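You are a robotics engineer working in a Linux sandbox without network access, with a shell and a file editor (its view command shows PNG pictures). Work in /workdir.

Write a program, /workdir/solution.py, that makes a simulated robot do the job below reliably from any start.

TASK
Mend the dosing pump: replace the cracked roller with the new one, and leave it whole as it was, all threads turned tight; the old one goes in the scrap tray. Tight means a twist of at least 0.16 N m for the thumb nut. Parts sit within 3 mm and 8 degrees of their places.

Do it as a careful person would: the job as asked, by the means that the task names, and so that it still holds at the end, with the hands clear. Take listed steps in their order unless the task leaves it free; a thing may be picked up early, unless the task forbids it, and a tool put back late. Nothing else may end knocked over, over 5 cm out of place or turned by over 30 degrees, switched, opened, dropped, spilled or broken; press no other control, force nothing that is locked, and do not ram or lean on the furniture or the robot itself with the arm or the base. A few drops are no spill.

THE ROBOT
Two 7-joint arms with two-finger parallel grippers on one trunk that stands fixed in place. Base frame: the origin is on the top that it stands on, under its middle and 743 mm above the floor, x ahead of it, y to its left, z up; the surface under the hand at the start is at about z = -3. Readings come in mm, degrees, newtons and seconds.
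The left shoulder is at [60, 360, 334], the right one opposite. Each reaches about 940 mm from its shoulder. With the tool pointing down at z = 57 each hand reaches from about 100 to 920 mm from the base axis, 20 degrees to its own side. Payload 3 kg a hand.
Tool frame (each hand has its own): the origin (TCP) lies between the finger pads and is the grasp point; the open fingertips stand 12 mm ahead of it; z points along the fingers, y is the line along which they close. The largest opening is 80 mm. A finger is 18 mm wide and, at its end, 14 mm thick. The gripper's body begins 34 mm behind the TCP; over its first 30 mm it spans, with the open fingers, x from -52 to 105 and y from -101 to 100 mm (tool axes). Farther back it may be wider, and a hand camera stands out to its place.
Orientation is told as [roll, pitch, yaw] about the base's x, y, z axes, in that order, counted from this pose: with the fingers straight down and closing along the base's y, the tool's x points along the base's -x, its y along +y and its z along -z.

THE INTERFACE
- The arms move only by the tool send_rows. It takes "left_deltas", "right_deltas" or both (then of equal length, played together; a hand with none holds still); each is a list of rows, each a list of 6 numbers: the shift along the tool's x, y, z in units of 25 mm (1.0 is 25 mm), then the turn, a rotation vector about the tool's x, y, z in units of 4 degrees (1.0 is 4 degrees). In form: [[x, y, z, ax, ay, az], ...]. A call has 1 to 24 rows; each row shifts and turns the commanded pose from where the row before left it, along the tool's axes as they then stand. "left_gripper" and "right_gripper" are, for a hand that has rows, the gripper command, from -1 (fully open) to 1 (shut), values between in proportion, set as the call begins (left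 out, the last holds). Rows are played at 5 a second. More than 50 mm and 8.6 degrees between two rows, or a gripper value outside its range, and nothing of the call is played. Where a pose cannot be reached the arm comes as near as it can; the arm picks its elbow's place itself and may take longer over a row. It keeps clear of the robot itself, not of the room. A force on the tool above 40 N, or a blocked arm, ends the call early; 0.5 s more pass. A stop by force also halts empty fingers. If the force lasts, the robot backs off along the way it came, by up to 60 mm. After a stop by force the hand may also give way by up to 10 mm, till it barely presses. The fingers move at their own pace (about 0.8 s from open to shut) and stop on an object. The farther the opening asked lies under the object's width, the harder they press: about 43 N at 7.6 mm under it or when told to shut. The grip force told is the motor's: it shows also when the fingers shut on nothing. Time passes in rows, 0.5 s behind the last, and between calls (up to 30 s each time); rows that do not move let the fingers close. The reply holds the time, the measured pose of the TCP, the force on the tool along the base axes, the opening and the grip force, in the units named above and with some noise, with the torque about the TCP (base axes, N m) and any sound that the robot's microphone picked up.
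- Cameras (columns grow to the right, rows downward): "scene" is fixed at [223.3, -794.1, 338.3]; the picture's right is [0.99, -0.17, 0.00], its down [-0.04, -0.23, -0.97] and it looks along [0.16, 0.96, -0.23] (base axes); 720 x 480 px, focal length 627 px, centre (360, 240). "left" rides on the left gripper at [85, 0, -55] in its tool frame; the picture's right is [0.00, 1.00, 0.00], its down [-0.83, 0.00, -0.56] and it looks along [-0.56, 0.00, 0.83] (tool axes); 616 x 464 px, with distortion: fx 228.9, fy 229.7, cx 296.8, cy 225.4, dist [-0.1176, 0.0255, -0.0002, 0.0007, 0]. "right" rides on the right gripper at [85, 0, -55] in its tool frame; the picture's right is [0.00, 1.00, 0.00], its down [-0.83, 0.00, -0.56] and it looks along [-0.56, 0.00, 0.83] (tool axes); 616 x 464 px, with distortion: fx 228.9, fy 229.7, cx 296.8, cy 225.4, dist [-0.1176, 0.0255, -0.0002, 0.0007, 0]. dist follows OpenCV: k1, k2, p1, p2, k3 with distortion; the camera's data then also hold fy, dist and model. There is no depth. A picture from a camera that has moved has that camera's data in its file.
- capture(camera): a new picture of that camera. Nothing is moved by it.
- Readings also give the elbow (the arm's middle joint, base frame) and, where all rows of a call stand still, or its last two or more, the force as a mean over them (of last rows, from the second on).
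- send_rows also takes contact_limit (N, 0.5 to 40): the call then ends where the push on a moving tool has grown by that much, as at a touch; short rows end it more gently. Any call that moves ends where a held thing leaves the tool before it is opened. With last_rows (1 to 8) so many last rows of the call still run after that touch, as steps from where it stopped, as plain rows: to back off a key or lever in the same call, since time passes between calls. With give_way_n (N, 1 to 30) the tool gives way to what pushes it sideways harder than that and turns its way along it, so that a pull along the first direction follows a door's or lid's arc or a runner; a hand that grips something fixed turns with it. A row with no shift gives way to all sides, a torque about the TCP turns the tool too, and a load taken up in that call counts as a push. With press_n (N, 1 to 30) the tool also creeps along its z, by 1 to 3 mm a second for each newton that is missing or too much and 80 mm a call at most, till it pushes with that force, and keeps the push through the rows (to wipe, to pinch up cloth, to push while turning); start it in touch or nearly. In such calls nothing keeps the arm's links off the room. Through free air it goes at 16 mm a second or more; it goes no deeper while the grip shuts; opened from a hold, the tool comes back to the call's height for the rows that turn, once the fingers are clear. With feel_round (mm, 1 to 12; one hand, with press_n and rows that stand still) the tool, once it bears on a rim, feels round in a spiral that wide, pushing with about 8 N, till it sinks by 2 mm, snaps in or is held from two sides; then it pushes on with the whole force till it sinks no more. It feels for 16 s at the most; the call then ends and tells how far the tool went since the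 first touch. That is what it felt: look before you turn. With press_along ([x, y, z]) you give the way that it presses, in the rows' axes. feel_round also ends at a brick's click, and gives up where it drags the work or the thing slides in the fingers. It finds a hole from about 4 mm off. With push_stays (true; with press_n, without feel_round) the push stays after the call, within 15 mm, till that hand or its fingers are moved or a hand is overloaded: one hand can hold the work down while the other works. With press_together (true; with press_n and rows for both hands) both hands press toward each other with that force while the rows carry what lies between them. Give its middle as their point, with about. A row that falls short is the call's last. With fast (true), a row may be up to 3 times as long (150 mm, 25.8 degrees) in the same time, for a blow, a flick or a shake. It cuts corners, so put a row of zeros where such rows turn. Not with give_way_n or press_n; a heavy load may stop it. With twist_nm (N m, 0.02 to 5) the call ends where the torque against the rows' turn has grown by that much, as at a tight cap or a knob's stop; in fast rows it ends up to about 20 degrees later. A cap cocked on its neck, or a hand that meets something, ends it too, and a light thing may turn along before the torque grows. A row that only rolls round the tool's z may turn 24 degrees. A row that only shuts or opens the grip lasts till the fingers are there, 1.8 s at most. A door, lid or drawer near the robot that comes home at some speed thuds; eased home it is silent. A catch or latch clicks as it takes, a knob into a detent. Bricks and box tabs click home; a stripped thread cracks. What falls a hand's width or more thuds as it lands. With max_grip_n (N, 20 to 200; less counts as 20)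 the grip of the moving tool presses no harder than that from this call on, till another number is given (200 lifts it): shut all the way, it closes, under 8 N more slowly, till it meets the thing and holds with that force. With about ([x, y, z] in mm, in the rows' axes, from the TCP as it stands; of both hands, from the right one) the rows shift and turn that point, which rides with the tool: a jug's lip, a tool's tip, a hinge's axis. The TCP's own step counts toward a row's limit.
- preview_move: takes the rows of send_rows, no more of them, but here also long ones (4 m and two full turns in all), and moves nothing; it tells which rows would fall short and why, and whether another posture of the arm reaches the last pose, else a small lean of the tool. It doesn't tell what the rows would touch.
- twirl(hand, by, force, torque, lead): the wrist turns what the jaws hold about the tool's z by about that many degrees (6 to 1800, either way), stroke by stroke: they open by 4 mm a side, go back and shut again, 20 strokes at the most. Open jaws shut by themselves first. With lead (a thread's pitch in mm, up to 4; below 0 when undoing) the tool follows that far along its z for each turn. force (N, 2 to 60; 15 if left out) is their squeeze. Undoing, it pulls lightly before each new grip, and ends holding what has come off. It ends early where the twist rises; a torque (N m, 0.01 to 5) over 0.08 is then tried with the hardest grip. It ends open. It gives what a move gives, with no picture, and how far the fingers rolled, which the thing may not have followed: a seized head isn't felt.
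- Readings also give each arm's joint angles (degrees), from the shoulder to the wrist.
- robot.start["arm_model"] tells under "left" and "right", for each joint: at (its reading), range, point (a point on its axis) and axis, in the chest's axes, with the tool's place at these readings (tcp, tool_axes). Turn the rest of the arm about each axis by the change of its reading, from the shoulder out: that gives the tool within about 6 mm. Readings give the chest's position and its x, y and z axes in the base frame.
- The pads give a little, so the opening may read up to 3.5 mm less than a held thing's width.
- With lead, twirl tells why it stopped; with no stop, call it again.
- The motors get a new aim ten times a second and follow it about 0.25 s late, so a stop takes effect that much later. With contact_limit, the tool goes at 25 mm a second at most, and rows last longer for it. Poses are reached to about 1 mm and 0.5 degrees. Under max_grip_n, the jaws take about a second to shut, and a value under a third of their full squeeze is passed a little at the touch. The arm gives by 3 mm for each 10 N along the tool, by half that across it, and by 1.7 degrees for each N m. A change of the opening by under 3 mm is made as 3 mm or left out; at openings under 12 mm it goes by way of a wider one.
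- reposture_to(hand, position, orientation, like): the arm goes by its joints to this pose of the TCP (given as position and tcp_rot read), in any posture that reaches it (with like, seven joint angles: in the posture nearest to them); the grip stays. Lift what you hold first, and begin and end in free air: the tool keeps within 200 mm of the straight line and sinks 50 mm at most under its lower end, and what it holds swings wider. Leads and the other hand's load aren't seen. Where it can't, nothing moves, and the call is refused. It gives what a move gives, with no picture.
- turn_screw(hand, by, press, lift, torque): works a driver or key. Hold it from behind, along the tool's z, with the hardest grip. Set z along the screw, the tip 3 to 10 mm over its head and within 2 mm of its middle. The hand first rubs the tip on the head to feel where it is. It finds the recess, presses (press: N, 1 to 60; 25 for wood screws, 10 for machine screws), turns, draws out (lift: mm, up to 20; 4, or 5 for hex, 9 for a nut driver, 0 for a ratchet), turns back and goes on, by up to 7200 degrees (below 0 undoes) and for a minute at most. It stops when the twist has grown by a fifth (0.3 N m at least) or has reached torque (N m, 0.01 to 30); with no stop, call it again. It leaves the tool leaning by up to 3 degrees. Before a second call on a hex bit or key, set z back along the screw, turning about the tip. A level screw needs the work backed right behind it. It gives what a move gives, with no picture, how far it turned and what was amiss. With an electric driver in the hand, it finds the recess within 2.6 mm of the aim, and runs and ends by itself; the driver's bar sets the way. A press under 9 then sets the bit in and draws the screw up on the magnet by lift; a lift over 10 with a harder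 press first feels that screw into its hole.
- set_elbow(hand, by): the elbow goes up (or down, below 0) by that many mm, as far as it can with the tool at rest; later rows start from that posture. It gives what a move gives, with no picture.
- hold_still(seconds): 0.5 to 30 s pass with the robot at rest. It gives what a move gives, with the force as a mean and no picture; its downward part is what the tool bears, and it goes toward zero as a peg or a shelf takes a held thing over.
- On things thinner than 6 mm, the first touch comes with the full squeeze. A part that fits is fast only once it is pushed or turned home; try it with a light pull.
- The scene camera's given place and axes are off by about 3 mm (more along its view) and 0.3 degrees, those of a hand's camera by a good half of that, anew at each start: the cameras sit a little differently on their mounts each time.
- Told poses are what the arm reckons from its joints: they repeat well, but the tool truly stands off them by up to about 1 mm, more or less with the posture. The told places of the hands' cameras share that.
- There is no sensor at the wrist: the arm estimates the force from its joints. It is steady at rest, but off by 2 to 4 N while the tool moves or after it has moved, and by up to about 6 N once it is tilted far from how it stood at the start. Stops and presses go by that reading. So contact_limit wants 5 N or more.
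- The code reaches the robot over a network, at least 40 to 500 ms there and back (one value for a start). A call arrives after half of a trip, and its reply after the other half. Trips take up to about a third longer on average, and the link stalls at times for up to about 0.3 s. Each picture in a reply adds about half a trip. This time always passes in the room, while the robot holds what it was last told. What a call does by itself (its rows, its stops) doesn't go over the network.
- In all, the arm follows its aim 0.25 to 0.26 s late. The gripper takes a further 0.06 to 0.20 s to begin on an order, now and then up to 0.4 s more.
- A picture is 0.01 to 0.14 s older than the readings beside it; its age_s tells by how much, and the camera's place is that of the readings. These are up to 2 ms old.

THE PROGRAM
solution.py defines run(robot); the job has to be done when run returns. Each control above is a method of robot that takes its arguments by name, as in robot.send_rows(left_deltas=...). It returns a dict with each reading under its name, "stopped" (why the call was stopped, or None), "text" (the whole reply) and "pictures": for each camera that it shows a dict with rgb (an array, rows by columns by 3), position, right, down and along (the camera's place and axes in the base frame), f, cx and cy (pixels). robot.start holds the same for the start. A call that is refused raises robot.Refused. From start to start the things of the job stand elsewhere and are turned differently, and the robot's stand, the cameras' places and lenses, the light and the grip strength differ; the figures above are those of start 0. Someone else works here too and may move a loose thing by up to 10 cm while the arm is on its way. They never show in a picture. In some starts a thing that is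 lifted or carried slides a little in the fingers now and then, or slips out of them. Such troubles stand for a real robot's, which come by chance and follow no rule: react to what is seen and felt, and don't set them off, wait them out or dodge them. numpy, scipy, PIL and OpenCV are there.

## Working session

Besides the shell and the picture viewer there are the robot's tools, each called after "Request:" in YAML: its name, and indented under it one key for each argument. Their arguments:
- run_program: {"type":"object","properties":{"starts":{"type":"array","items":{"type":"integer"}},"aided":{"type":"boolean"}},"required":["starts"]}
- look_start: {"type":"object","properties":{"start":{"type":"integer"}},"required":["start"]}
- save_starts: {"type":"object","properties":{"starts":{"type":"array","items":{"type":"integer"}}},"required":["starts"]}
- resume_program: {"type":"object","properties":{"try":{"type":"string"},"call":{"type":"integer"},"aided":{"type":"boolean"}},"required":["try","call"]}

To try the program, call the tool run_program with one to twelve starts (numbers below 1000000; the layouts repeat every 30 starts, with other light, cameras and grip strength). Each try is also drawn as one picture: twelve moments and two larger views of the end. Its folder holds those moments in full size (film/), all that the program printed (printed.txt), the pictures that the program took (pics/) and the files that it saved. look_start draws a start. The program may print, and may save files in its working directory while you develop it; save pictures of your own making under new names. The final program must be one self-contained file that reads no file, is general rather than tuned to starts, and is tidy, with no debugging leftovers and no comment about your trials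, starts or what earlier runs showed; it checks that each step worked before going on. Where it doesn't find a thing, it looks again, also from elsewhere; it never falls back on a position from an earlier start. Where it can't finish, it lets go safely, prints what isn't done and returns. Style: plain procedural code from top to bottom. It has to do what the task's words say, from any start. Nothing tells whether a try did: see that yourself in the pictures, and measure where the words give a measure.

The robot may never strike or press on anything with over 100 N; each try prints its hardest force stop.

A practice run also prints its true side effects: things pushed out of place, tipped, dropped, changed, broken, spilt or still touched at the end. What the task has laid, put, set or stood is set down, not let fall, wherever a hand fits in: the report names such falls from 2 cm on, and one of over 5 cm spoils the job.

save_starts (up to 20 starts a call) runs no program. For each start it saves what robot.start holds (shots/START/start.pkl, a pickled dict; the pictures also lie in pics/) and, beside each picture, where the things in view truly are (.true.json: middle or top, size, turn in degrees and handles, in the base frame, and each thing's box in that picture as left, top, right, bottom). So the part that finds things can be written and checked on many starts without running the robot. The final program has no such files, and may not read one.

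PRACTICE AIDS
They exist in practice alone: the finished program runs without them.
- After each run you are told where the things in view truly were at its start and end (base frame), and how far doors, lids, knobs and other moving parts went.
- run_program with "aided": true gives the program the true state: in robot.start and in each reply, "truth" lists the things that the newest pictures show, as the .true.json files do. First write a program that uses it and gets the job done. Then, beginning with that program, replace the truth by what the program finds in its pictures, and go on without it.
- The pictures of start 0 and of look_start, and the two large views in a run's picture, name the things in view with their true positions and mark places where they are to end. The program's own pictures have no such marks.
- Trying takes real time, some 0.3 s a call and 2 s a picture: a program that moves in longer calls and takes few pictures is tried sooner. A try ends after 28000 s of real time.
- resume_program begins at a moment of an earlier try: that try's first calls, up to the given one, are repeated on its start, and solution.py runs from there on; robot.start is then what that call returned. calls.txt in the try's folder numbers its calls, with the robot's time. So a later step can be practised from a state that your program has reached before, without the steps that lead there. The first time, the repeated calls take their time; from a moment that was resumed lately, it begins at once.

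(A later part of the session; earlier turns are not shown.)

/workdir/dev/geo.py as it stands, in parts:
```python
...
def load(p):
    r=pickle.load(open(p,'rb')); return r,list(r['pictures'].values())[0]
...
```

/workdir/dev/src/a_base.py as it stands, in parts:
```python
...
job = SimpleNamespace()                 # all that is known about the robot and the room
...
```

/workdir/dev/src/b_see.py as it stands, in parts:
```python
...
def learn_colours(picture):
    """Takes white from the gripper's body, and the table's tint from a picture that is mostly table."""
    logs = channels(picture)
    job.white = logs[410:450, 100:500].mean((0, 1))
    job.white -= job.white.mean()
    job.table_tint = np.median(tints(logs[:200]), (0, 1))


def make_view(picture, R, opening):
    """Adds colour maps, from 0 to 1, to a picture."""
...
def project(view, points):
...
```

```bash
cd /workdir/dev; ls runs/017_start2 | head -100 | tr '\n' ' '; cut -c1-260 runs/017_start2/log.txt | grep -v -E "\. pic|> refine|< refine" | sed -n 1,400p | awk 'NR>60' | head -150
```

```text
calls.txt film film.png log.txt pics printed.txt rec.pkl solution.py v001.png v002.png v003.png v004.png v005.png v006.png v007.png v008.png v009.png v010.png v011.png v012.png v013.png v014.png v015.png v016.png v017.png v018.png v019.png v020.png v021.png v022.png v023.png v024.png v025.png v026.png v027.png v028.png v029.png v030.png v031.png v032.png v033.png v034.png v035.png v036.png v037.png v038.png v039.png v040.png v041.png v042.png v043.png v044.png v045.png v046.png v047.png v048.png v049.png   < note_seat None EST thumb nut [308.6, 25.0, 85.0] err [-0.4, 0.0, -1.0] truetilt 0
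  . 48 66s send_ 1 {'left_gripper': -0.01655290102389073} [392.2, 22.6, 159.7] [0.0, 0.3, -0.8] F [-1.0, -0.0, 0.0] w 40.8  
  . 49 68s send_ 3  [307.6, 24.2, 159.5] [0.2, -0.3, -0.2] F [-1.0, 0.0, -1.0] w 40.8  
  . 50 69s send_ 2  [307.7, 23.7, 113.7] [0.3, -0.1, -0.2] F [-2.0, -1.0, -0.0] w 40.8  
  . 51 70s send_ 1  [308.1, 24.4, 107.9] [0.2, -0.1, -0.2] F [-1.0, -0.0, -2.0] w 40.8  
  . 52 70s send_ 1  [308.4, 24.7, 108.1] [-0.2, 0.0, 0.1] F [-1.0, -1.0, -2.0] w 40.8  
  . 53 72s send_ 6 {'contact_limit': 7} [308.5, 25.0, 91.4] [-0.1, 0.0, 0.1] F [-2.0, -0.0, -1.0] w 40.8  
  . 54 73s send_ 1  [308.6, 25.1, 91.6] [-0.1, 0.0, 0.1] F [-2.0, -0.0, -1.0] w 40.8  
  . 55 135s twirl 0 {'hand': 'left', 'by': -1500, 'force': 30, 'torque': 1.0, 'lead': -1.25} [308.9, 25.1, 93.9] [0.3, -0.6, 41.0] F [-2.0, 0.0, -1.0] w 42.7 ['fingers rolled: -760.0', 'strokes: 5'] 
  > nut_rise
  < nut_rise 7.91 
  . 57 210s twirl 0 {'hand': 'left', 'by': -1500, 'force': 30, 'torque': 1.0, 'lead': -1.25} [308.7, 24.8, 95.8] [0.4, -0.2, 41.3] F [-1.0, -0.0, -1.0] w 41.8 ['fingers rolled: -900.0', 'strokes: 6'] 
  > nut_rise
  < nut_rise 6.09 
  . 59 295s twirl 0 {'hand': 'left', 'by': -1500, 'force': 30, 'torque': 1.0, 'lead': -1.25} [308.8, 24.8, 99.2] [0.2, 0.6, -69.0] F [-2.0, 1.0, -0.0] w 41.5 ['fingers rolled: -790.0', 'strokes: 7'] 
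  > nut_rise
  < nut_rise 8.50 
  . 61 362s twirl 0 {'hand': 'left', 'by': -1500, 'force': 30, 'torque': 1.0, 'lead': -1.25} [309.5, 25.6, 102.7] [0.1, -0.2, 40.2] F [-1.0, 0.0, -1.0] w 42.2 ['fingers rolled: -830.0', 'strokes: 6'] 
  > nut_rise
  < nut_rise 8.41 
  . 63 408s twirl 0 {'hand': 'left', 'by': -1500, 'force': 30, 'torque': 1.0, 'lead': -1.25} [308.2, 25.3, 108.7] [0.1, -0.3, 40.0] F [-2.0, -0.0, -2.0] w 27.1 ['fingers rolled: -540.0', 'strokes: 4', 'stopped: it has come off its thread and is still held'] 
  > seen_in_hand view
  < seen_in_hand [[2.6, -0.3, 8.5],R(t179.9 y-140.0),0.58] 
  . 65 410s send_ 6  [308.3, 25.4, 120.9] [0.1, -0.3, 40.0] F [-2.0, -1.0, -2.0] w 27.1  HOLD thumb nut err [-0.1, 0.6, 3.2] tilt 0
  . 66 411s send_ 4  [308.1, 25.6, 141.3] [0.1, -0.3, 40.0] F [-1.0, -0.0, -1.0] w 27.1  HOLD thumb nut err [-0.9, -0.3, 3.6] tilt 0
  > lay_aside
    > set_down [[426.0, -46.0, 7.7],0.00,-0.30]
      . 67 414s send_ 7  [427.0, -45.8, 141.9] [0.1, -0.3, 0.4] F [-1.0, -1.0, -1.0] w 27.1  HOLD thumb nut err [0.0, 0.8, 4.2] tilt 0
      . 68 416s send_ 6  [426.3, -45.5, 22.6] [0.1, -0.3, 0.5] F [-2.0, 1.0, -2.0] w 27.1  HOLD thumb nut err [-0.7, 0.5, 3.9] tilt 0
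      . 69 418s send_ 13 {'contact_limit': 6.0} [427.2, -46.1, 11.8] [0.1, -0.3, 0.5] F [-1.0, 0.0, -1.0] w 27.1 ["stopped in row 8 (left hand): the force on the tool changed by as much as was asked; the commanded pose now lies on the row's line, as far along 
      . 70 419s send_ 8 {'contact_limit': 8.0} [427.2, -46.1, 11.8] [0.1, -0.3, 0.5] F [-0.0, 0.0, -0.0] w 27.1 ["stopped in row 3 (left hand): the force on the tool changed by as much as was asked; the commanded pose now lies on the row's line, as far along a
      . 71 420s send_ 1 {'left_gripper': -0.01655290102389073} [427.1, -46.1, 11.7] [0.1, -0.3, 0.5] F [-1.0, 0.0, -1.0] w 41.0  
      . 72 422s send_ 3  [426.8, -45.4, 36.8] [-0.3, -0.1, 0.0] F [-0.0, 0.0, -2.0] w 41.0  
> take_plate_off
  . 73 423s send_ 4  [425.5, -45.2, 146.5] [-0.3, -0.1, 0.0] F [-1.0, -1.0, -1.0] w 41.0  
  . 74 425s send_ 5  [393.6, 90.4, 146.2] [-0.5, 0.5, -1.2] F [-1.0, -1.0, -2.0] w 41.0  
  . 76 426s send_ 4  [391.5, -40.7, 146.5] [-0.2, 0.6, -1.2] F [-2.0, -1.0, -1.0] w 41.0  
  . 78 428s send_ 2  [392.3, 25.5, 146.7] [-0.5, 0.5, -1.2] F [-1.0, -0.0, 0.0] w 41.0  
  > sight_on_axis rotor plate [view,view,view] [[0.0, 0.0, 1.0]]
  < sight_on_axis [[308.7, 25.1, 73.5],R(t0.0 y54.5)] 
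  > note_seat rotor plate [308.7, 25.1, 73.5] 54.51 -65.49
  < note_seat None EST rotor plate [308.7, 25.1, 72.6] err [0.7, -0.6, -0.4] truetilt 0
  > pick_up rotor plate
    . 80 429s send_ 1 {'left_gripper': 0.16023890784982942} [392.3, 25.0, 146.5] [-0.4, 0.6, -1.2] F [-1.0, -1.0, 0.0] w 34.1  
    > choose_grip rotor plate
    < choose_grip [[0.0, 0.0, 1.0],[[308.7, 25.1, 83.6],-65.49,0]] 
    . 81 432s send_ 9  [308.0, 25.9, 145.9] [-0.1, -0.3, -65.8] F [-1.0, -1.0, -0.0] w 34.1  
    . 82 433s send_ 1  [307.9, 25.7, 113.1] [-0.1, -0.2, -65.7] F [-1.0, -0.0, -0.0] w 34.1  
    . 83 434s send_ 1  [308.3, 25.8, 104.9] [-0.2, -0.3, -65.8] F [-2.0, 0.0, 0.0] w 34.1  
    . 84 434s send_ 1  [308.2, 25.6, 106.0] [0.3, 0.0, -65.3] F [-1.0, -0.0, 0.0] w 34.1  
    . 85 435s send_ 1  [309.3, 25.0, 105.3] [-0.3, 0.1, -65.6] F [-1.0, -1.0, -1.0] w 34.1  
    . 86 436s send_ 1  [309.2, 24.9, 105.3] [-0.3, 0.1, -65.6] F [-1.0, -0.0, -1.0] w 34.1  
    . 87 438s send_ 8 {'contact_limit': 7} [308.4, 25.4, 83.4] [0.0, -0.2, -65.6] F [-1.0, -1.0, -1.0] w 34.1  
    . 88 439s send_ 1  [308.4, 25.4, 83.5] [0.0, -0.2, -65.6] F [-1.0, -1.0, -1.0] w 34.1  
    . 89 440s send_ 1  [308.5, 25.1, 83.5] [0.1, 0.5, -65.6] F [-1.0, -1.0, 0.0] w 34.1  
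    . 90 441s send_ 1 {'left_gripper': 1.0} [308.2, 24.6, 83.4] [0.1, 0.3, -65.5] F [-1.0, -0.0, 1.0] w 19.4  
    . 92 443s send_ 6  [308.5, 24.8, 95.2] [0.1, 0.3, -65.5] F [-1.0, -1.0, -1.0] w 19.4  HOLD rotor plate err [0.8, -0.1, -0.6] tilt 0
    . 93 445s send_ 4  [308.6, 24.5, 115.4] [0.1, 0.3, -65.5] F [-1.0, -0.0, -2.0] w 19.4  HOLD rotor plate err [1.1, -0.1, -0.4] tilt 0
  < pick_up True 
  > lay_aside
    > set_down [[360.0, 151.8, 11.7],-95.49,0.30]
      . 94 446s send_ 1  [308.6, 24.6, 121.5] [0.1, 0.3, -65.6] F [-1.0, -0.0, -1.0] w 19.4  HOLD rotor plate err [1.0, -0.1, -0.3] tilt 0
      . 95 448s send_ 7  [360.2, 151.7, 121.7] [-0.1, 0.5, -95.3] F [-0.0, -0.0, -2.0] w 19.4  HOLD rotor plate err [0.7, -1.0, -0.1] tilt 0
      . 96 450s send_ 5  [359.6, 152.1, 26.7] [0.0, 0.5, -95.3] F [-2.0, -0.0, -2.0] w 19.4  HOLD rotor plate err [1.3, -0.5, -0.1] tilt 0
      . 97 452s send_ 13 {'contact_limit': 6.0} [360.2, 151.6, 12.3] [-0.1, 0.5, -95.3] F [-1.0, -0.0, -0.0] w 19.4 ["stopped in row 10 (left hand): the force on the tool changed by as much as was asked; the commanded pose now lies on the row's line, as far al
      . 98 454s send_ 1 {'left_gripper': 0.16023890784982942} [360.2, 151.7, 12.2] [-0.1, 0.5, -95.3] F [-1.0, -0.0, -1.0] w 33.6  
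      . 99 455s send_ 3  [359.8, 152.1, 37.3] [0.0, 0.5, -95.6] F [-1.0, 0.0, -1.0] w 33.6  
> find_cracked_roller
  . 100 456s send_ 3  [359.5, 151.3, 128.8] [0.1, 0.5, -95.8] F [-1.0, -0.0, -1.0] w 33.6  
  . 101 459s send_ 13  [393.4, 88.7, 128.9] [0.3, 0.4, -0.8] F [-1.0, 0.0, -0.0] w 33.6  
  . 103 461s send_ 4  [390.9, -41.5, 128.4] [0.4, 0.4, -1.0] F [-1.0, -0.0, -1.0] w 33.6  
  . 105 462s send_ 2  [392.2, 24.1, 128.9] [0.0, 0.3, -1.0] F [-1.0, -0.0, -0.0] w 33.6  
  > note_seat cracked roller [291.1, 26.8, 54.9] 0 -5.68
  < note_seat None EST cracked roller [291.1, 26.8, 54.9] err [0.1, -0.2, -0.1] truetilt 0
> scrap_cracked_roller
  > pick_up cracked roller
    . 107 464s send_ 1 {'left_gripper': 0.21040955631399316} [392.2, 24.2, 128.9] [0.0, 0.3, -1.0] F [-1.0, -0.0, -1.0] w 30.5  
    > choose_grip cracked roller
    < choose_grip [[0.0, 0.0, 1.0],[[291.1, 26.8, 66.0],-5.68,0]] 
    . 108 465s send_ 4  [290.4, 27.3, 128.2] [-0.2, 0.0, -5.7] F [-1.0, -1.0, -1.0] w 30.5  
    . 109 466s send_ 1  [289.9, 27.1, 94.8] [-0.1, 0.2, -5.7] F [-1.0, -1.0, -1.0] w 30.5  
    . 110 467s send_ 1  [290.1, 26.9, 87.3] [-0.2, 0.1, -5.8] F [-1.0, -0.0, -0.0] w 30.5  
    . 111 468s send_ 1  [291.3, 27.3, 87.5] [0.3, 0.0, -5.7] F [-1.0, -2.0, -0.0] w 30.5  
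    . 112 469s send_ 1  [291.3, 26.6, 88.6] [-0.2, -0.3, -5.8] F [-1.0, -2.0, 0.0] w 30.5  
    . 113 471s send_ 8 {'contact_limit': 7} [291.6, 26.5, 65.8] [-0.2, -0.3, -5.8] F [-1.0, -1.0, -0.0] w 30.5  
    . 114 472s send_ 1  [291.5, 26.7, 65.8] [-0.1, -0.3, -5.8] F [-1.0, -1.0, -1.0] w 30.5  
    . 115 473s send_ 1  [290.6, 26.4, 65.8] [0.1, 0.2, -5.8] F [-1.0, 0.0, -0.0] w 30.5  
    . 116 473s send_ 1  [290.9, 26.7, 66.3] [-0.1, -0.1, -5.4] F [-1.0, -1.0, -1.0] w 30.5  
    . 117 474s send_ 1 {'left_gripper': 1.0} [291.0, 26.7, 66.2] [-0.1, -0.1, -5.4] F [-1.0, -0.0, -1.0] w 17.8  
    . 119 476s send_ 6  [291.1, 26.6, 78.3] [-0.1, -0.1, -5.4] F [0.0, -1.0, -1.0] w 17.8  HOLD cracked roller err [0.2, 0.4, 0.0] tilt 0
    . 120 478s send_ 4  [291.3, 26.7, 97.9] [-0.1, -0.1, -5.4] F [-2.0, 0.0, -1.0] w 17.8  HOLD cracked roller err [0.4, 0.3, -0.4] tilt 0
  < pick_up True 
  > look_at_tray
    . 121 479s send_ 2  [291.3, 26.5, 120.9] [-0.1, -0.1, -5.4] F [-0.0, 0.0, -1.0] w 17.8  HOLD cracked roller err [0.4, 0.5, -0.4] tilt 0
    . 122 482s send_ 14  [325.3, -248.6, 120.8] [-0.2, -0.1, 0.2] F [-2.0, -0.0, -1.0] w 17.8  HOLD cracked roller err [0.4, 0.6, -0.5] tilt 0
    > find_tray [view]
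    < find_tray True 
  > set_down [[285.3, -254.3, 19.4],0,0]
    . 124 484s send_ 2  [286.6, -254.2, 121.2] [-0.2, -0.2, 0.2] F [-1.0, -0.0, -1.0] w 17.8  HOLD cracked roller err [-0.3, 0.2, -0.1] tilt 0
    . 125 485s send_ 4  [287.3, -254.8, 35.7] [-0.3, -0.2, 0.2] F [-0.0, 0.0, -0.0] w 17.8  HOLD cracked roller err [-0.6, 0.9, -0.6] tilt 0
    . 126 488s send_ 13 {'contact_limit': 6.0} [287.1, -255.3, 19.7] [-0.2, -0.1, 0.2] F [-1.0, 0.0, 0.0] w 17.8 ["stopped in row 12 (left hand): the force on the tool changed by as much as was asked; the commanded pose now lies on the row's line, as far along
    . 127 490s send_ 1 {'left_gripper': 0.21040955631399316} [287.6, -254.4, 19.5] [-0.2, -0.1, 0.2] F [-1.0, -0.0, -0.0] w 31.7  
    . 128 491s send_ 3  [287.0, -254.4, 45.0] [-0.2, -0.1, 0.2] F [-2.0, -0.0, -1.0] w 31.7  
  > locate cracked roller
    > pin_down cracked roller [287.2, -255.3, 8.4]
      . 129 492s send_ 2  [286.5, -253.8, 83.1] [0.3, 0.0, 0.1] F [-1.0, 0.0, -2.0] w 31.7  
      . 130 493s send_ 4  [371.1, -189.4, 83.8] [0.1, 0.1, 0.0] F [0.0, -0.0, -0.0] w 31.7  
      . 132 495s send_ 4  [372.5, -319.0, 82.8] [0.5, 0.1, 0.1] F [-1.0, 0.0, -0.0] w 31.7  
      . 134 496s send_ 2  [371.4, -253.9, 82.7] [0.1, -0.1, 0.1] F [-1.0, 0.0, -1.0] w 31.7  
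      > exact_pose cracked roller [view,view,view] [287.2, -255.3, 8.4] -6.22 14
      < exact_pose [[287.7, -254.2, 8.9],R(t1.4 y5.6),[0.66,0.71,0.55]] 
    < pin_down True EST cracked roller [287.7, -254.2, 8.9] err [-0.3, -0.2, -0.1] truetilt 0
  > look_at_tray
    . 136 498s send_ 2  [371.1, -254.1, 120.2] [0.3, 0.0, 0.1] F [-1.0, -1.0, -2.0] w 31.7  
    . 137 499s send_ 2  [325.3, -252.5, 120.4] [0.2, -0.1, 0.1] F [-0.0, -1.0, 0.0] w 31.7  
    > find_tray [view]
    < find_tray True 
> fit_new_roller
  > bring_over_seat new roller 81.00
    > locate new roller
      > pin_down new roller [395.1, 68.5, 0.5]
        . 139 503s send_ 14  [478.7, 134.5, 120.8] [0.0, -0.1, 0.0] F [-0.0, -0.0, -1.0] w 31.7  
        . 140 504s send_ 1  [479.6, 134.3, 94.5] [0.1, -0.2, 0.1] F [-2.0, -0.0, 1.0] w 31.7  
        . 142 506s send_ 4  [478.9, 4.5, 93.6] [0.2, 0.0, 0.1] F [-0.0, -1.0, -1.0] w 31.7  
        . 143 506s send_ 1  [479.2, 4.7, 75.3] [0.1, 0.0, 0.1] F [-1.0, -0.0, 1.0] w 31.7  
        . 145 507s send_ 1  [479.0, 4.6, 82.0] [0.0, 0.0, 0.1] F [-1.0, -1.0, -0.0] w 31.7  
        . 146 509s send_ 2  [479.3, 70.2, 81.8] [0.0, -0.1, 0.0] F [-1.0, -0.0, -0.0] w 31.7  
        > exact_pose new roller [view,view,view] [395.1, 68.5, 0.5] -6.22 14
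        < exact_pose [[392.4, 69.4, 4.7],R(t88.6 y-4.1),[0.81,0.76,0.79]] 
      < pin_down True EST new roller [392.4, 69.4, 4.7] err [0.4, -0.6, 0.7] truetilt 90
    > pick_up new roller
      . 148 510s send_ 1 {'left_gripper': 0.21040955631399316} [479.3, 69.7, 81.7] [0.1, 0.0, 0.0] F [-1.0, -1.0, -0.0] w 31.7  
      > choose_grip new roller
      < choose_grip [[1.0, -0.1, 0.0],[[397.8, 68.6, 11.2],-8.17,30.15]] 
      . 149 512s send_ 5  [411.9, 67.1, 82.1] [0.1, 30.1, -8.2] F [-1.0, -0.0, -1.0] w 31.7  
      . 150 513s send_ 2  [411.9, 68.0, 37.3] [0.1, 30.1, -8.1] F [-0.0, -1.0, -0.0] w 31.7  
      . 151 514s send_ 1  [407.7, 68.1, 30.7] [0.1, 30.0, -8.1] F [-1.0, -1.0, 0.0] w 31.7  
      . 152 515s send_ 1  [408.8, 66.6, 29.6] [0.1, 30.1, -8.1] F [-0.0, 0.0, 0.0] w 31.7  
      . 153 516s send_ 1  [409.0, 67.1, 31.2] [0.1, 30.0, -8.1] F [-1.0, -0.0, -0.0] w 31.7  
      . 154 516s send_ 1  [408.9, 67.4, 29.9] [-0.3, 30.7, -8.3] F [-0.0, -1.0, 0.0] w 31.7  
      > still_there new roller
      < still_there True 
      . 156 519s send_ 8 {'contact_limit': 7} [397.5, 68.9, 10.8] [-0.3, 30.7, -8.3] F [-1.0, -1.0, 0.0] w 31.7  
      . 157 520s send_ 1  [397.6, 68.9, 10.9] [-0.3, 30.7, -8.3] F [-0.0, -1.0, 0.0] w 31.7  
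      . 158 521s send_ 1  [397.5, 68.7, 10.9] [0.1, 30.0, -8.1] F [-0.0, -1.0, 0.0] w 31.7  
      . 159 522s send_ 1 {'left_gripper': 1.0} [397.5, 68.8, 10.9] [0.1, 30.0, -8.1] F [-0.0, -1.0, 0.0] w 17.8  
      . 161 524s send_ 6  [397.5, 68.5, 23.2] [0.1, 30.0, -8.1] F [-0.0, -1.0, -1.0] w 17.8  HOLD new roller err [-0.0, 0.7, 1.1] tilt 90
      . 162 526s send_ 5  [397.5, 68.1, 42.6] [0.1, 30.0, -8.1] F [1.0, 0.0, -0.0] w 17.8  HOLD new roller err [0.2, 0.1, 0.5] tilt 90
    < pick_up True 
    > lay_aside
```

```bash
cd /workdir/dev; cut -c1-300 runs/017_start2/log.txt | grep -v -E "\. pic|> refine|< refine" | awk 'NR>209' | head -50; cat runs/017_start2/printed.txt | tail -20; grep -n "stopped" runs/017_start2/log.txt | head -3 | cut -c 100-700
```

```text
    > lay_aside
      . preview 9 left hand would fall short: row 6 (row 6: the arm would meet the other arm; short by 5.0 mm and 1.0 degrees; another posture of th
      > set_down [[207.4, -137.1, 15.2],21.83,-30.00]
        . 163 529s send_ 3  [397.6, 68.2, 97.1] [0.1, 30.0, -8.1] F [-1.0, -0.0, -0.0] w 0.0 ['stopped in row 3 (left hand): the held thing left the tool; the commanded pose is now the measured one'] HOLD new roller err [-30.9, 2.0, 81.3] tilt 0
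        !! TROUBLE the new roller has slipped out of the fingers
      !! TROUBLE the new roller has slipped out of the fingers
    !! TROUBLE the new roller has slipped out of the fingers
  !! TROUBLE the new roller has slipped out of the fingers
> draw_back
  . 164 530s send_ 5  [397.9, 67.9, 121.7] [0.1, 30.0, -8.1] F [1.0, -1.0, 1.0] w 0.0  
> fit_new_roller
  > bring_over_seat new roller 81.00
    > locate new roller
      > pin_down new roller [392.5, 68.9, 90.9]
        . 165 531s send_ 2  [396.7, 68.0, 165.7] [0.1, 30.0, -8.1] F [-1.0, -1.0, 0.0] w 0.0  
        . 166 533s send_ 5  [477.8, 133.3, 166.2] [-0.1, 0.1, 0.3] F [-2.0, -1.0, -1.0] w 0.0  
        . 168 535s send_ 4  [477.5, 3.3, 164.9] [0.2, 0.1, 0.2] F [-1.0, -0.0, -1.0] w 0.0  
        . 170 536s send_ 2  [477.4, 69.4, 165.1] [-0.2, 0.1, 0.2] F [-1.0, 0.0, -1.0] w 0.0  
        > exact_pose new roller [view,view,view] [392.5, 68.9, 90.9] -6.22 14
        < exact_pose [[379.1, 73.2, 4.1],R(t4.6 y0.0),[0.76,0.71,0.78]] 
      < pin_down True EST new roller [379.1, 73.2, 4.3] err [0.1, 0.2, -0.7] truetilt 0
    > pick_up new roller
      . 172 538s send_ 1 {'left_gripper': 0.21040955631399316} [477.3, 68.9, 164.9] [0.0, 0.1, 0.2] F [-0.0, 1.0, -0.0] w 31.9  
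      > choose_grip new roller
        !! TROUBLE there is no room to grip the new roller
      !! TROUBLE there is no room to grip the new roller
    !! TROUBLE there is no room to grip the new roller
  !! TROUBLE there is no room to grip the new roller
> draw_back
  . 173 540s send_ 5  [477.0, 68.8, 190.8] [0.0, 0.1, 0.2] F [-1.0, 0.0, -0.0] w 31.9  
> fit_new_roller
  > bring_over_seat new roller 81.00
    > locate new roller
      > pin_down new roller [379.1, 73.2, 4.3]
        . 174 541s send_ 2  [464.2, 7.5, 190.4] [0.1, 0.1, -0.2] F [-1.0, -1.0, 0.0] w 31.9  
        . 175 542s send_ 4  [464.6, 8.4, 79.6] [-0.1, 0.2, -0.2] F [-1.0, 1.0, -0.0] w 31.9  
        . 177 544s send_ 3  [463.9, 8.0, 157.8] [-0.1, 0.1, -0.2] F [-1.0, -0.0, -1.0] w 31.9  
        . 178 545s send_ 3  [529.5, 73.9, 157.5] [-0.1, 0.2, -0.3] F [-1.0, -1.0, -1.0] w 31.9  
        . 180 547s send_ 2  [464.0, 73.5, 157.8] [-0.1, 0.0, -0.2] F [-1.0, -0.0, 1.0] w 31.9  
        . 181 548s send_ 3  [464.9, 73.3, 79.1] [-0.1, 0.1, -0.2] F [-1.0, 0.0, -0.0] w 31.9  
        > exact_pose new roller [view,view,view] [379.1, 73.2, 4.3] -6.22 14
        < exact_pose [[379.7, 73.2, 4.3],R(t1.1 y0.0),[0.72,0.00,0.72]] 
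      < pin_down True EST new roller [379.7, 73.2, 4.3] err [0.7, 0.2, -0.7] truetilt 0
    > pick_up new roller
      . 183 549s send_ 1 {'left_gripper': 0.21040955631399316} [464.5, 73.3, 79.2] [-0.1, 0.1, -0.2] F [-1.0, 1.0, -0.0] w 31.9  
      > choose_grip new roller
        !! TROUBLE there is no room to grip the new roller
      !! TROUBLE there is no room to grip the new roller
    !! TROUBLE there is no room to grip the new roller
  !! TROUBLE there is no room to grip the new roller
Trying again: the new roller has slipped out of the fingers.
Trying again: there is no room to grip the new roller.
Trying again: there is no room to grip the new roller.
Trying again: there is no room to grip the new roller.
Trying again: there is no room to grip the new roller.
Trying again: there is no room to grip the new roller.
Not done: fitting the new roller, putting the rotor plate back, screwing the thumb nut tight, putting the cover back.
clock 584.0 cpu 13
0.0] w 49.9 ["stopped in row 6 (left hand): the force on the tool changed by as much as was asked; the commanded pose now lies on the row's line, as far along as the tool got"] 
0.0, -1.0] w 26.6 ["stopped in row 9 (left hand): the force on the tool changed by as much as was asked; the commanded pose now lies on the row's line, as far along as the tool got"] HOLD cover err [-0.7, 0.7, 0.2] tilt 0
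08.2, 25.3, 108.7] [0.1, -0.3, 40.0] F [-2.0, -0.0, -2.0] w 27.1 ['fingers rolled: -540.0', 'strokes: 4', 'stopped: it has come off its thread and is still held'] 
```

View /workdir/dev/runs/017_start2/film.png

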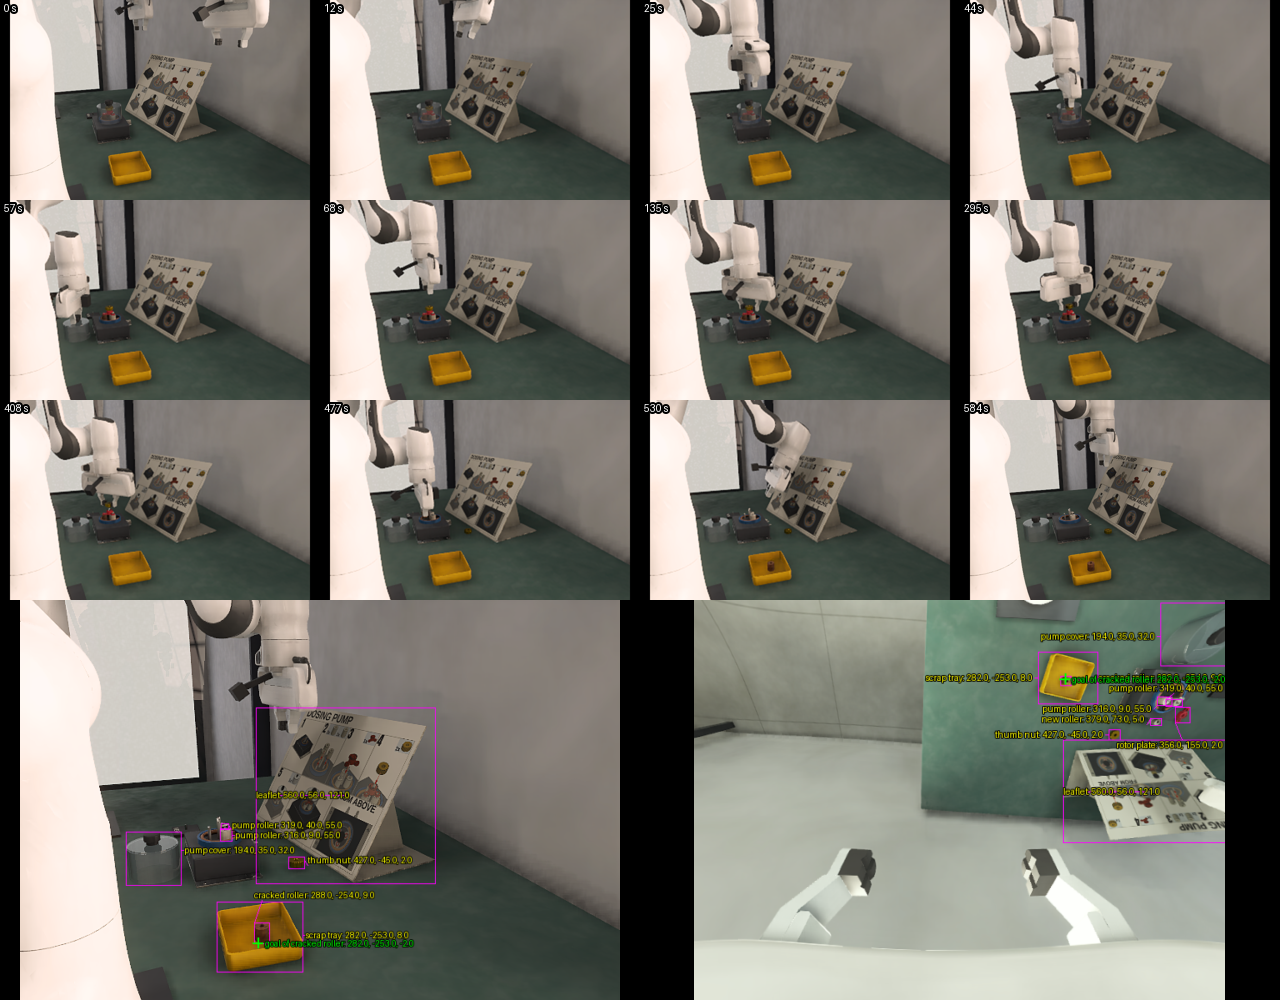

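```bash
cd /workdir/dev; cat > t11.py <<'E'
import pickle,sys,numpy as np
rec=pickle.load(open(sys.argv[1]+'/rec.pkl','rb'))
last={};n=0
for name,r in rec:
    if name!='preview_move': n+=1
    for t in r.get('truth') or []:
        if t['name'] in sys.argv[2:]:
            k=(tuple(t['centre']),t['tilt'],t['yaw'])
            if last.get(t['name'])!=k: print(n,name,t['name'],k,r.get('left_position'),r.get('left_tcp_rot')); last[t['name']]=k
E
python t11.py runs/017_start2 leaflet; python t11.py runs/017_start2 "new roller" | tail -12; python - <<'E'
import pickle
rec=pickle.load(open('/workdir/dev/runs/017_start2/rec.pkl','rb'))
for name,r in rec:
    for t in r.get('truth') or []:
        if t['name']=='leaflet': print(t); raise SystemExit
E
cat lay.py; python lay.py | head -40
```

```text
1 send_rows leaflet ((549.0, 52.0, 121.0), 0, -84.0) [519.1, 235.0, 364.1] [0.0, -0.1, -0.2]
140 send_rows leaflet ((553.0, 52.0, 121.0), 0, -84.0) [479.6, 134.3, 94.5] [0.1, -0.2, 0.1]
146 send_rows leaflet ((554.0, 53.0, 121.0), 0, -84.0) [479.3, 70.2, 81.8] [0.0, -0.1, 0.0]
178 send_rows leaflet ((560.0, 56.0, 121.0), 0, -85.0) [529.5, 73.9, 157.5] [-0.1, 0.2, -0.3]
1 send_rows new roller ((392.0, 70.0, 4.0), 90, -98.0) [519.1, 235.0, 364.1] [0.0, -0.1, -0.2]
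159 send_rows new roller ((392.0, 70.0, 4.0), 90, -97.0) [397.5, 68.8, 10.9] [0.1, 30.0, -8.1]
161 send_rows new roller ((392.0, 70.0, 16.0), 90, -97.0) [397.5, 68.5, 23.2] [0.1, 30.0, -8.1]
162 send_rows new roller ((392.0, 69.0, 36.0), 90, -97.0) [397.5, 68.1, 42.6] [0.1, 30.0, -8.1]
163 send_rows new roller ((379.0, 73.0, 5.0), 0, -19.0) [397.6, 68.2, 97.1] [0.1, 30.0, -8.1]
{'name': 'leaflet', 'centre': [549.0, 52.0, 121.0], 'size': [402.0, 184.0, 254.0], 'yaw': -84.0, 'tilt': 0, 'foot_top_z': [-5.0, 248.0]}
import json,glob,numpy as np,sys
def truth(s):
    T={}
    for f in glob.glob(f'shots/{s}/pics/*.true.json'):
        for t in json.load(open(f))['things']: T[t['name']]=t
    return T
if __name__=='__main__':
  for s in map(int,sys.argv[1:]):
    T=truth(s); p=np.array(T['thumb nut']['centre']); yaw=T['thumb nut']['yaw']+90
    a=np.radians(yaw); R=np.array([[np.cos(a),np.sin(a)],[-np.sin(a),np.cos(a)]])
    rel=lambda n: np.round(R@(np.array(T[n]['centre'])-p)[:2]).astype(int).tolist() if n in T else None
    n=T.get('new roller'); L=T['leaflet']
    print(s,p[:2].astype(int).tolist(),int(yaw),'s%.2f'%(T['pump cover']['size'][0]/90),'tray',rel('scrap tray'),'new',rel('new roller'),n and (n['centre'],n['tilt'],n['yaw']),'leaf',rel('leaflet'),int(L['yaw']+90-yaw),[int(v) for v in L['size']])
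```

```bash
cd /workdir/dev; ls shots | tr '\n' ' '; ls shots/2/pics; python - <<'E'
import cv2
im=cv2.imread('/workdir/dev/shots/2/pics/000_scene.png')
c=im[100:400,270:560]
cv2.imwrite('m.png',cv2.resize(c,None,fx=3,fy=3,interpolation=cv2.INTER_CUBIC))
E
cat shots/2/pics/000_scene.json
```

```text
0 1 10 11 12 13 14 15 16 17 18 19 2 20 21 22 23 24 25 26 27 28 29 3 30 31 32 33 34 35 36 37 38 39 4 5 6 7 8 9 000_left.json
000_left.png
000_left.true.json
000_right.json
000_right.png
000_right.true.json
000_scene.json
000_scene.png
000_scene.true.json
{"position": [97.1, -817.5, 364.6], "right": [0.8986, -0.4387, 0.0], "down": [-0.1203, -0.2465, -0.9616], "along": [0.4219, 0.8641, -0.2743], "f": 603.4, "cx": 360.0, "cy": 240.0, "age_s": 0.113}
```

View /workdir/dev/m.png

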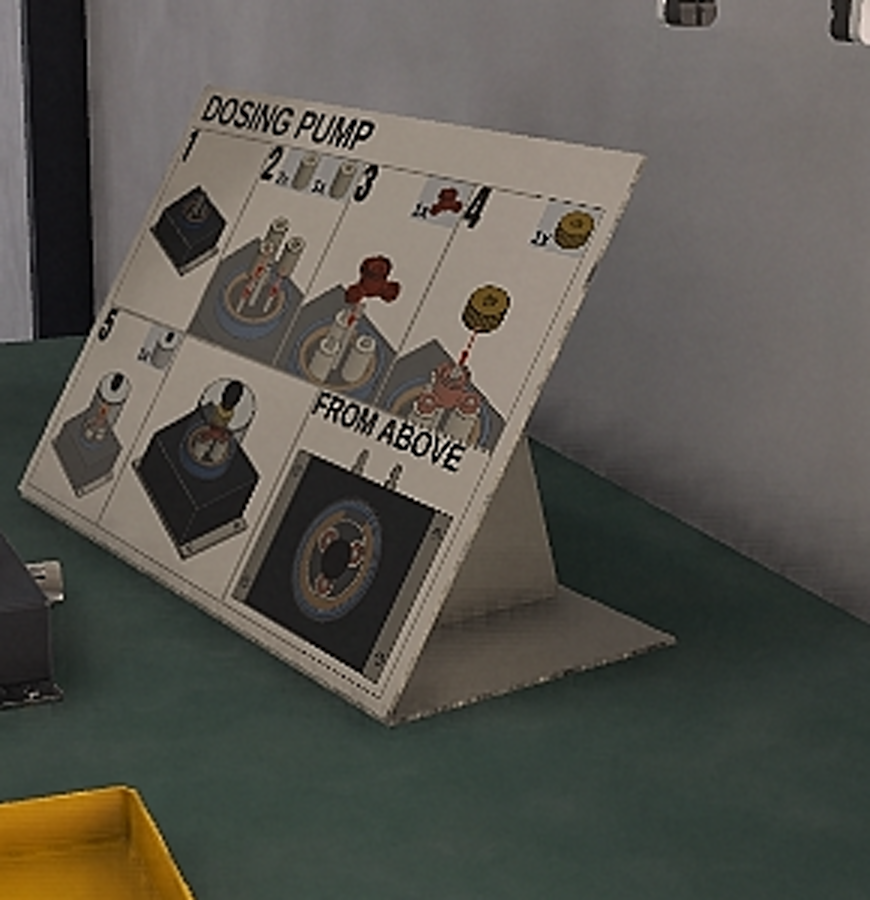

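```bash
cd /workdir/dev; python - <<'E'
import json,numpy as np
c=json.load(open('shots/2/pics/000_scene.json'))
def hit(u,v,z):
    u=270+(u+.5)/3-.5; v=100+(v+.5)/3-.5
    r=np.array(c['along'])+(u-360)/c['f']*np.array(c['right'])+(v-240)/c['f']*np.array(c['down'])
    p=np.array(c['position']); return p+r*(z-p[2])/r[2]
a=np.radians(6); R=np.array([[np.cos(a),np.sin(a),0],[-np.sin(a),np.cos(a),0],[0,0,1]])
for n,(u,v,z) in dict(footR=(385,722,-5),rear=(678,640,-4),topR=(643,155,248),topL=(208,85,248),footL=(20,492,-2)).items():
    print(n,np.round(R@(hit(u,v,z)-[549,52,0]),1))
# intersect with the end plane y=-201
def side(u,v,y):
    u=270+(u+.5)/3-.5; v=100+(v+.5)/3-.5
    r=R@(np.array(c['along'])+(u-360)/c['f']*np.array(c['right'])+(v-240)/c['f']*np.array(c['down']))
    p=R@(np.array(c['position'])-[549,52,0]); return p+r*(y-p[1])/r[1]
print(side(385,715,-201),side(640,155,-201),side(678,640,-201),side(208,85,201),side(20,490,201))
E
python lay.py $(seq 0 29)
```

```text
footR [ -81.4 -184.9   -5. ]
rear [ 104.1 -187.3   -4. ]
topR [  78.2 -168.3  248. ]
topL [ 77.2 249.6 248. ]
footL [-86.  216.1  -2. ]
[ -93.17068251 -201.            7.9429484 ] [  45.20776524 -201.          254.00146772] [  90.05926343 -201.            4.03438838] [ 49.02416091 201.         253.31409227] [-92.58122309 201.           4.67412074]
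0 [362, 101] -4 s1.00 tray [-1, -280] new [-195, -53] ([164.0, 62.0, 8.0], 0, -17.0) leaf [266, 55] 16 [427, 196, 270]
1 [367, 90] -2 s0.96 tray None new [-112, 47] ([257.0, 141.0, 6.0], 0, 3.0) leaf [305, -43] -10 [391, 179, 247]
2 [309, 25] -5 s0.96 tray [-3, -279] new [79, 52] ([392.0, 70.0, 4.0], 90, -98.0) leaf [237, 48] 11 [402, 184, 254]
3 [324, 55] -7 s1.02 tray None new [31, 135] ([371.0, 185.0, 8.0], 0, 39.0) leaf [258, 29] -16 [455, 208, 287]
4 [338, 65] 2 s1.00 tray [-1, -280] new [68, 237] ([398.0, 304.0, 1.0], 0, 160.0) leaf [290, 25] -19 [403, 185, 254]
5 [320, 12] -6 s0.96 tray [-2, -280] new [-4, 126] ([329.0, 138.0, 7.0], 0, -149.0) leaf [223, -86] -4 [422, 194, 267]
6 [332, 105] -7 s0.96 tray None new [-87, 234] ([274.0, 348.0, 3.0], 0, -98.0) leaf [226, -103] -14 [425, 195, 268]
7 [282, 62] 5 s0.97 tray None new [-22, 276] ([236.0, 335.0, 5.0], 0, -149.0) leaf [265, -45] 20 [436, 200, 275]
8 [328, 111] -2 s0.98 tray [-1, -280] new [121, 289] ([459.0, 396.0, 5.0], 0, 101.0) leaf [238, 31] 6 [421, 193, 266]
9 [375, 73] -3 s0.99 tray [-1, -280] new [95, -141] ([462.0, -73.0, 3.0], 0, 106.0) leaf [283, -131] -10 [399, 183, 252]
10 [363, -27] 4 s0.96 tray [-2, -281] new None None leaf [209, -77] 0 [445, 204, 281]
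11 [284, 96] -2 s0.96 tray None new [115, 59] ([401.0, 151.0, 8.0], 0, 134.0) leaf [308, -63] 15 [392, 180, 248]
12 [274, 118] 3 s0.96 tray None new [-127, 7] ([147.0, 118.0, 5.0], 0, 95.0) leaf [281, -80] 18 [418, 192, 264]
13 [358, 134] -3 s0.97 tray [-1, -280] new [-140, -38] ([216.0, 103.0, 7.0], 0, 57.0) leaf [339, -2] -1 [409, 188, 258]
14 [343, -1] -6 s1.02 tray [-2, -280] new [-14, 313] ([362.0, 312.0, 7.0], 0, -153.0) leaf [221, 50] -17 [424, 194, 268]
15 [317, 59] -3 s1.02 tray [3, -280] new [-45, -97] ([267.0, -36.0, 7.0], 18, 20.0) leaf [261, 80] 11 [453, 208, 286]
16 [306, -18] -4 s1.01 tray [0, -280] new [-103, 156] ([214.0, 145.0, 10.0], 0, -96.0) leaf [262, -124] -12 [435, 199, 275]
17 [343, 115] -6 s0.99 tray None new [-85, 64] ([265.0, 188.0, 8.0], 0, -91.0) leaf [264, 78] -20 [411, 188, 259]
18 [252, 132] 7 s0.97 tray None new [-22, 130] ([214.0, 258.0, 1.0], 0, 30.0) leaf [225, 1] -3 [400, 183, 252]
19 [363, 14] 7 s1.02 tray [-1, -280] new [-41, 291] ([287.0, 298.0, 3.0], 0, 80.0) leaf [244, -64] 11 [429, 197, 271]
20 [311, 141] 1 s0.96 tray None new [16, 136] ([325.0, 277.0, 4.0], 0, 46.0) leaf [279, -58] 12 [453, 208, 286]
21 [337, -9] 6 s1.00 tray [-2, -280] new [49, 276] ([357.0, 271.0, 4.0], 0, 7.0) leaf [278, -20] -10 [453, 208, 286]
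22 [355, 137] 1 s0.98 tray [-2, -280] new [-162, -70] ([194.0, 64.0, 7.0], 0, 141.0) leaf [265, -102] -7 [436, 200, 275]
23 [357, 51] 1 s0.98 tray [1, -280] new [-119, 140] ([236.0, 189.0, 4.0], 0, -114.0) leaf [291, 123] 7 [407, 187, 257]
24 [327, 82] 2 s0.97 tray None new [104, 13] ([430.0, 99.0, 10.0], 0, -147.0) leaf [268, -113] 8 [437, 200, 276]
25 [305, 97] -2 s0.99 tray [1, -280] new [93, 72] ([400.0, 166.0, 6.0], 0, 176.0) leaf [250, -63] -7 [437, 200, 276]
26 [300, 75] -2 s1.00 tray [-3, -280] new [26, 179] ([332.0, 253.0, 4.0], 0, -26.0) leaf [202, 3] 6 [447, 205, 283]
27 [313, 111] 1 s0.99 tray [-1, -280] new [73, -110] ([388.0, 2.0, 3.0], 0, -114.0) leaf [252, -21] -5 [413, 189, 261]
28 [262, -46] -7 s1.02 tray [0, -280] new None None leaf [244, -101] 14 [424, 194, 268]
29 [271, 97] 4 s1.01 tray None new [52, -176] ([335.0, -75.0, 6.0], 0, 172.0) leaf [284, 62] 21 [392, 180, 247]
```

```bash
cd /workdir/dev; python t11.py runs/017_start2 "thumb nut" | head -12; grep -h twirl runs/0*/calls.txt | head -40 | cut -c1-200; cat runs/017_start2/calls.txt | sed -n 54,66p | cut -c1-250;  python - <<'E'
import pickle
rec=pickle.load(open('/workdir/dev/runs/017_start2/rec.pkl','rb'))
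for name,r in rec:
    if name=='twirl': print(r['text']); break
E
```

```text
1 send_rows thumb nut ((309.0, 25.0, 86.0), 0, -95.0) [519.1, 235.0, 364.1] [0.0, -0.1, -0.2]
55 twirl thumb nut ((309.0, 25.0, 88.0), 0, -65.0) [308.9, 25.1, 93.9] [0.3, -0.6, 41.0]
57 twirl thumb nut ((309.0, 25.0, 91.0), 0, 116.0) [308.7, 24.8, 95.8] [0.4, -0.2, 41.3]
59 twirl thumb nut ((309.0, 25.0, 93.0), 0, 157.0) [308.8, 24.8, 99.2] [0.2, 0.6, -69.0]
61 twirl thumb nut ((309.0, 25.0, 93.0), 0, 160.0) [309.5, 25.6, 102.7] [0.1, -0.2, 40.2]
63 twirl thumb nut ((309.0, 26.0, 99.0), 0, -21.0) [308.2, 25.3, 108.7] [0.1, -0.3, 40.0]
65 send_rows thumb nut ((308.0, 26.0, 111.0), 0, -21.0) [308.3, 25.4, 120.9] [0.1, -0.3, 40.0]
66 send_rows thumb nut ((309.0, 26.0, 131.0), 0, -21.0) [308.1, 25.6, 141.3] [0.1, -0.3, 40.0]
67 send_rows thumb nut ((427.0, -45.0, 131.0), 0, -60.0) [427.0, -45.8, 141.9] [0.1, -0.3, 0.4]
68 send_rows thumb nut ((427.0, -45.0, 12.0), 0, -60.0) [426.3, -45.5, 22.6] [0.1, -0.3, 0.5]
69 send_rows thumb nut ((427.0, -45.0, 2.0), 0, -60.0) [427.2, -46.1, 11.8] [0.1, -0.3, 0.5]
16 93.5 s twirl
16 93.5 s twirl
17 168.6 s twirl
19 229.1 s twirl
16 93.5 s twirl
17 168.6 s twirl
19 229.1 s twirl
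16 93.5 s twirl
17 168.6 s twirl
19 229.1 s twirl
16 93.5 s twirl
17 168.6 s twirl
19 229.1 s twirl
16 93.5 s twirl
17 168.6 s twirl
19 229.1 s twirl
184 525.3 s twirl
16 93.5 s twirl
17 168.6 s twirl
19 229.1 s twirl
184 525.3 s twirl
187 590.6 s twirl
188 649.1 s twirl
16 93.5 s twirl
17 168.6 s twirl
19 229.1 s twirl
184 525.3 s twirl
187 590.6 s twirl
188 649.1 s twirl
240 738.6 s twirl
241 749.4 s twirl
242 765.9 s twirl
243 789.9 s twirl
244 805.5 s twirl
16 93.5 s twirl
17 168.6 s twirl
19 229.1 s twirl
184 525.3 s twirl
187 590.6 s twirl
188 649.1 s twirl
54 72.3 s send_rows
55 73.1 s send_rows
56 135.0 s twirl
57 135.2 s capture
58 210.0 s twirl
59 210.2 s capture
60 294.7 s twirl
61 294.9 s capture
62 362.4 s twirl
63 362.5 s capture
64 407.7 s twirl
65 407.9 s capture
66 409.9 s send_rows
clock: 135.0
left_position: [308.9, 25.1, 93.9]
left_tcp_rot: [0.3, -0.6, 41.0]
left_contact_force: [-1.6, 0.0, -1.2]
left_mean force: [-1.51, 0.11, -1.02]
left_ft_torque: [-0.11, -0.24, 0.14]
left_width: 42.7
left_gripper_force: 0.0
left_joint angles: [38.6, 8.1, 13.7, 152.6, -7.2, 20.0, 99.9]
left_elbow: [144.9, 267.1, 636.0]
right_position: [349.6, -558.9, 519.4]
right_tcp_rot: [-0.1, 0.1, 0.1]
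right_contact_force: [1.1, -0.4, 0.0]
right_mean force: [1.14, -0.42, -0.06]
right_ft_torque: [0.08, 0.13, 0.01]
right_width: 79.9
right_gripper_force: 0.1
right_joint angles: [-8.5, -38.4, -17.3, 124.9, -10.8, 92.3, -22.7]
right_elbow: [-77.2, -364.1, 631.0]
chest position: [0.2, -0.0, 334.2]
chest axes: [[1.0, 0.0, 0.0], [0.0, 1.0, 0.0], [0.0, 0.0, 1.0]]
fingers rolled: -760.0
strokes: 5
```

```bash
cd /workdir/dev; cat >> off.py <<'E'
def recs(run):
    return pickle.load(open(run+'/rec.pkl','rb'))
def rv(run,n,rec=None):
    rec=rec or recs(run)
    T={}
    for name,r in rec:
        for t in r.get('truth') or []: T[t['name']]=t
        if name=='capture' and r['n']==n: break
    pic=dict(r['pic'],rgb=cv2.imread(f'{run}/v{n:03d}.png')[...,::-1].copy())
    st=r['state']
    if st['white'] is None: learn_colours(pic)
    else: job.white,job.table_tint=st['white'],st['table_tint']
    job.camera_error,job.scale,job.table=st['camera_error'],st['scale'],st['table']
    v=make_view(pic,r['R'],r['width']); v['truth']=dict(T); v['tcp']=r['tcp']; return v
def crop(v,p,key='rgb',h=45,sc=3):
    u=project(v,p)[0].round().astype(int)
    im=v[key]
    im=im[...,::-1] if key=='rgb' else np.dstack([np.clip(im*255,0,255).astype(np.uint8)]*3)
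    im=cv2.copyMakeBorder(np.ascontiguousarray(im),h,h,h,h,cv2.BORDER_CONSTANT)
    return cv2.resize(im[u[1]:u[1]+2*h,u[0]:u[0]+2*h],None,fx=sc,fy=sc,interpolation=cv2.INTER_CUBIC)
E
cat mont.py; grep -n -E "pic|sight_on_axis|nut_rise|seen_in" runs/017_start2/log.txt | head -40; grep -n -E "pic|sight_on_axis|nut_rise|seen_in" runs/017_start13/log.txt | head -30
```

```text
import sys, cv2, numpy as np
def montage(ims, cols, w=None):
    if w: ims=[cv2.resize(i,(w,int(i.shape[0]*w/i.shape[1])),interpolation=cv2.INTER_AREA if w<i.shape[1] else cv2.INTER_CUBIC) for i in ims]
    H=max(i.shape[0] for i in ims); W=max(i.shape[1] for i in ims)
    rows=(len(ims)+cols-1)//cols
    out=np.zeros((rows*H,cols*W,3),np.uint8)
    for k,i in enumerate(ims):
        out[k//cols*H:k//cols*H+i.shape[0],k%cols*W:k%cols*W+i.shape[1]]=i
    return out
if __name__=='__main__':
    out=sys.argv[1]; cols=int(sys.argv[2]); w=int(sys.argv[3])
    cv2.imwrite(out,montage([cv2.imread(p) for p in sys.argv[4:]],cols,w))
5:  . pic 1 call 4
7:  . pic 2 call 6
9:  . pic 3 call 8
11:  . pic 4 call 10
21:  . pic 5 call 14
24:  . pic 6 call 17
26:  . pic 7 call 19
38:  > pick_up cover
47:    . pic 8 call 32
48:    > seen_in_hand view
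51:    < seen_in_hand [[0.4, -0.3, 1.6],R(t179.0 y-179.7),0.44] 
54:  < pick_up True 
66:  . pic 9 call 43
68:  . pic 10 call 45
70:  . pic 11 call 47
71:  > sight_on_axis thumb nut [view,view,view]
74:  < sight_on_axis [[308.7, 25.1, 86.0],R(t0.0 y0.0)] 
85:  > nut_rise
86:    . pic 12 call 56
89:  < nut_rise 7.91 
91:  > nut_rise
92:    . pic 13 call 58
95:  < nut_rise 6.09 
97:  > nut_rise
98:    . pic 14 call 60
101:  < nut_rise 8.50 
103:  > nut_rise
104:    . pic 15 call 62
107:  < nut_rise 8.41 
109:  . pic 16 call 64
110:  > seen_in_hand view
113:  < seen_in_hand [[2.6, -0.3, 8.5],R(t179.9 y-140.0),0.58] 
127:  . pic 17 call 75
129:  . pic 18 call 77
131:  . pic 19 call 79
132:  > sight_on_axis rotor plate [view,view,view] [[0.0, 0.0, 1.0]]
135:  < sight_on_axis [[308.7, 25.1, 73.5],R(t0.0 y54.5)] 
138:  > pick_up rotor plate
152:    . pic 20 call 91
155:  < pick_up True 
5:  . pic 1 call 4
7:  . pic 2 call 6
9:  . pic 3 call 8
11:  . pic 4 call 10
21:  . pic 5 call 14
24:  . pic 6 call 17
26:  . pic 7 call 19
40:  > pick_up cover
54:    . pic 8 call 39
55:    > seen_in_hand view
58:    < seen_in_hand [[1.0, -0.1, 0.9],R(t177.3 y179.8),0.39] 
61:  < pick_up True 
73:  . pic 9 call 50
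75:  . pic 10 call 52
77:  . pic 11 call 54
78:  > sight_on_axis thumb nut [view,view,view]
88:  . pic 12 call 58
90:  . pic 13 call 60
92:  . pic 14 call 62
93:  > sight_on_axis thumb nut [view,view,view]
103:  . pic 15 call 66
105:  . pic 16 call 68
107:  . pic 17 call 70
108:  > sight_on_axis thumb nut [view,view,view]
118:  . pic 18 call 74
120:  . pic 19 call 76
122:  . pic 20 call 78
123:  > sight_on_axis thumb nut [view,view,view]
133:  . pic 21 call 82
135:  . pic 22 call 84
```

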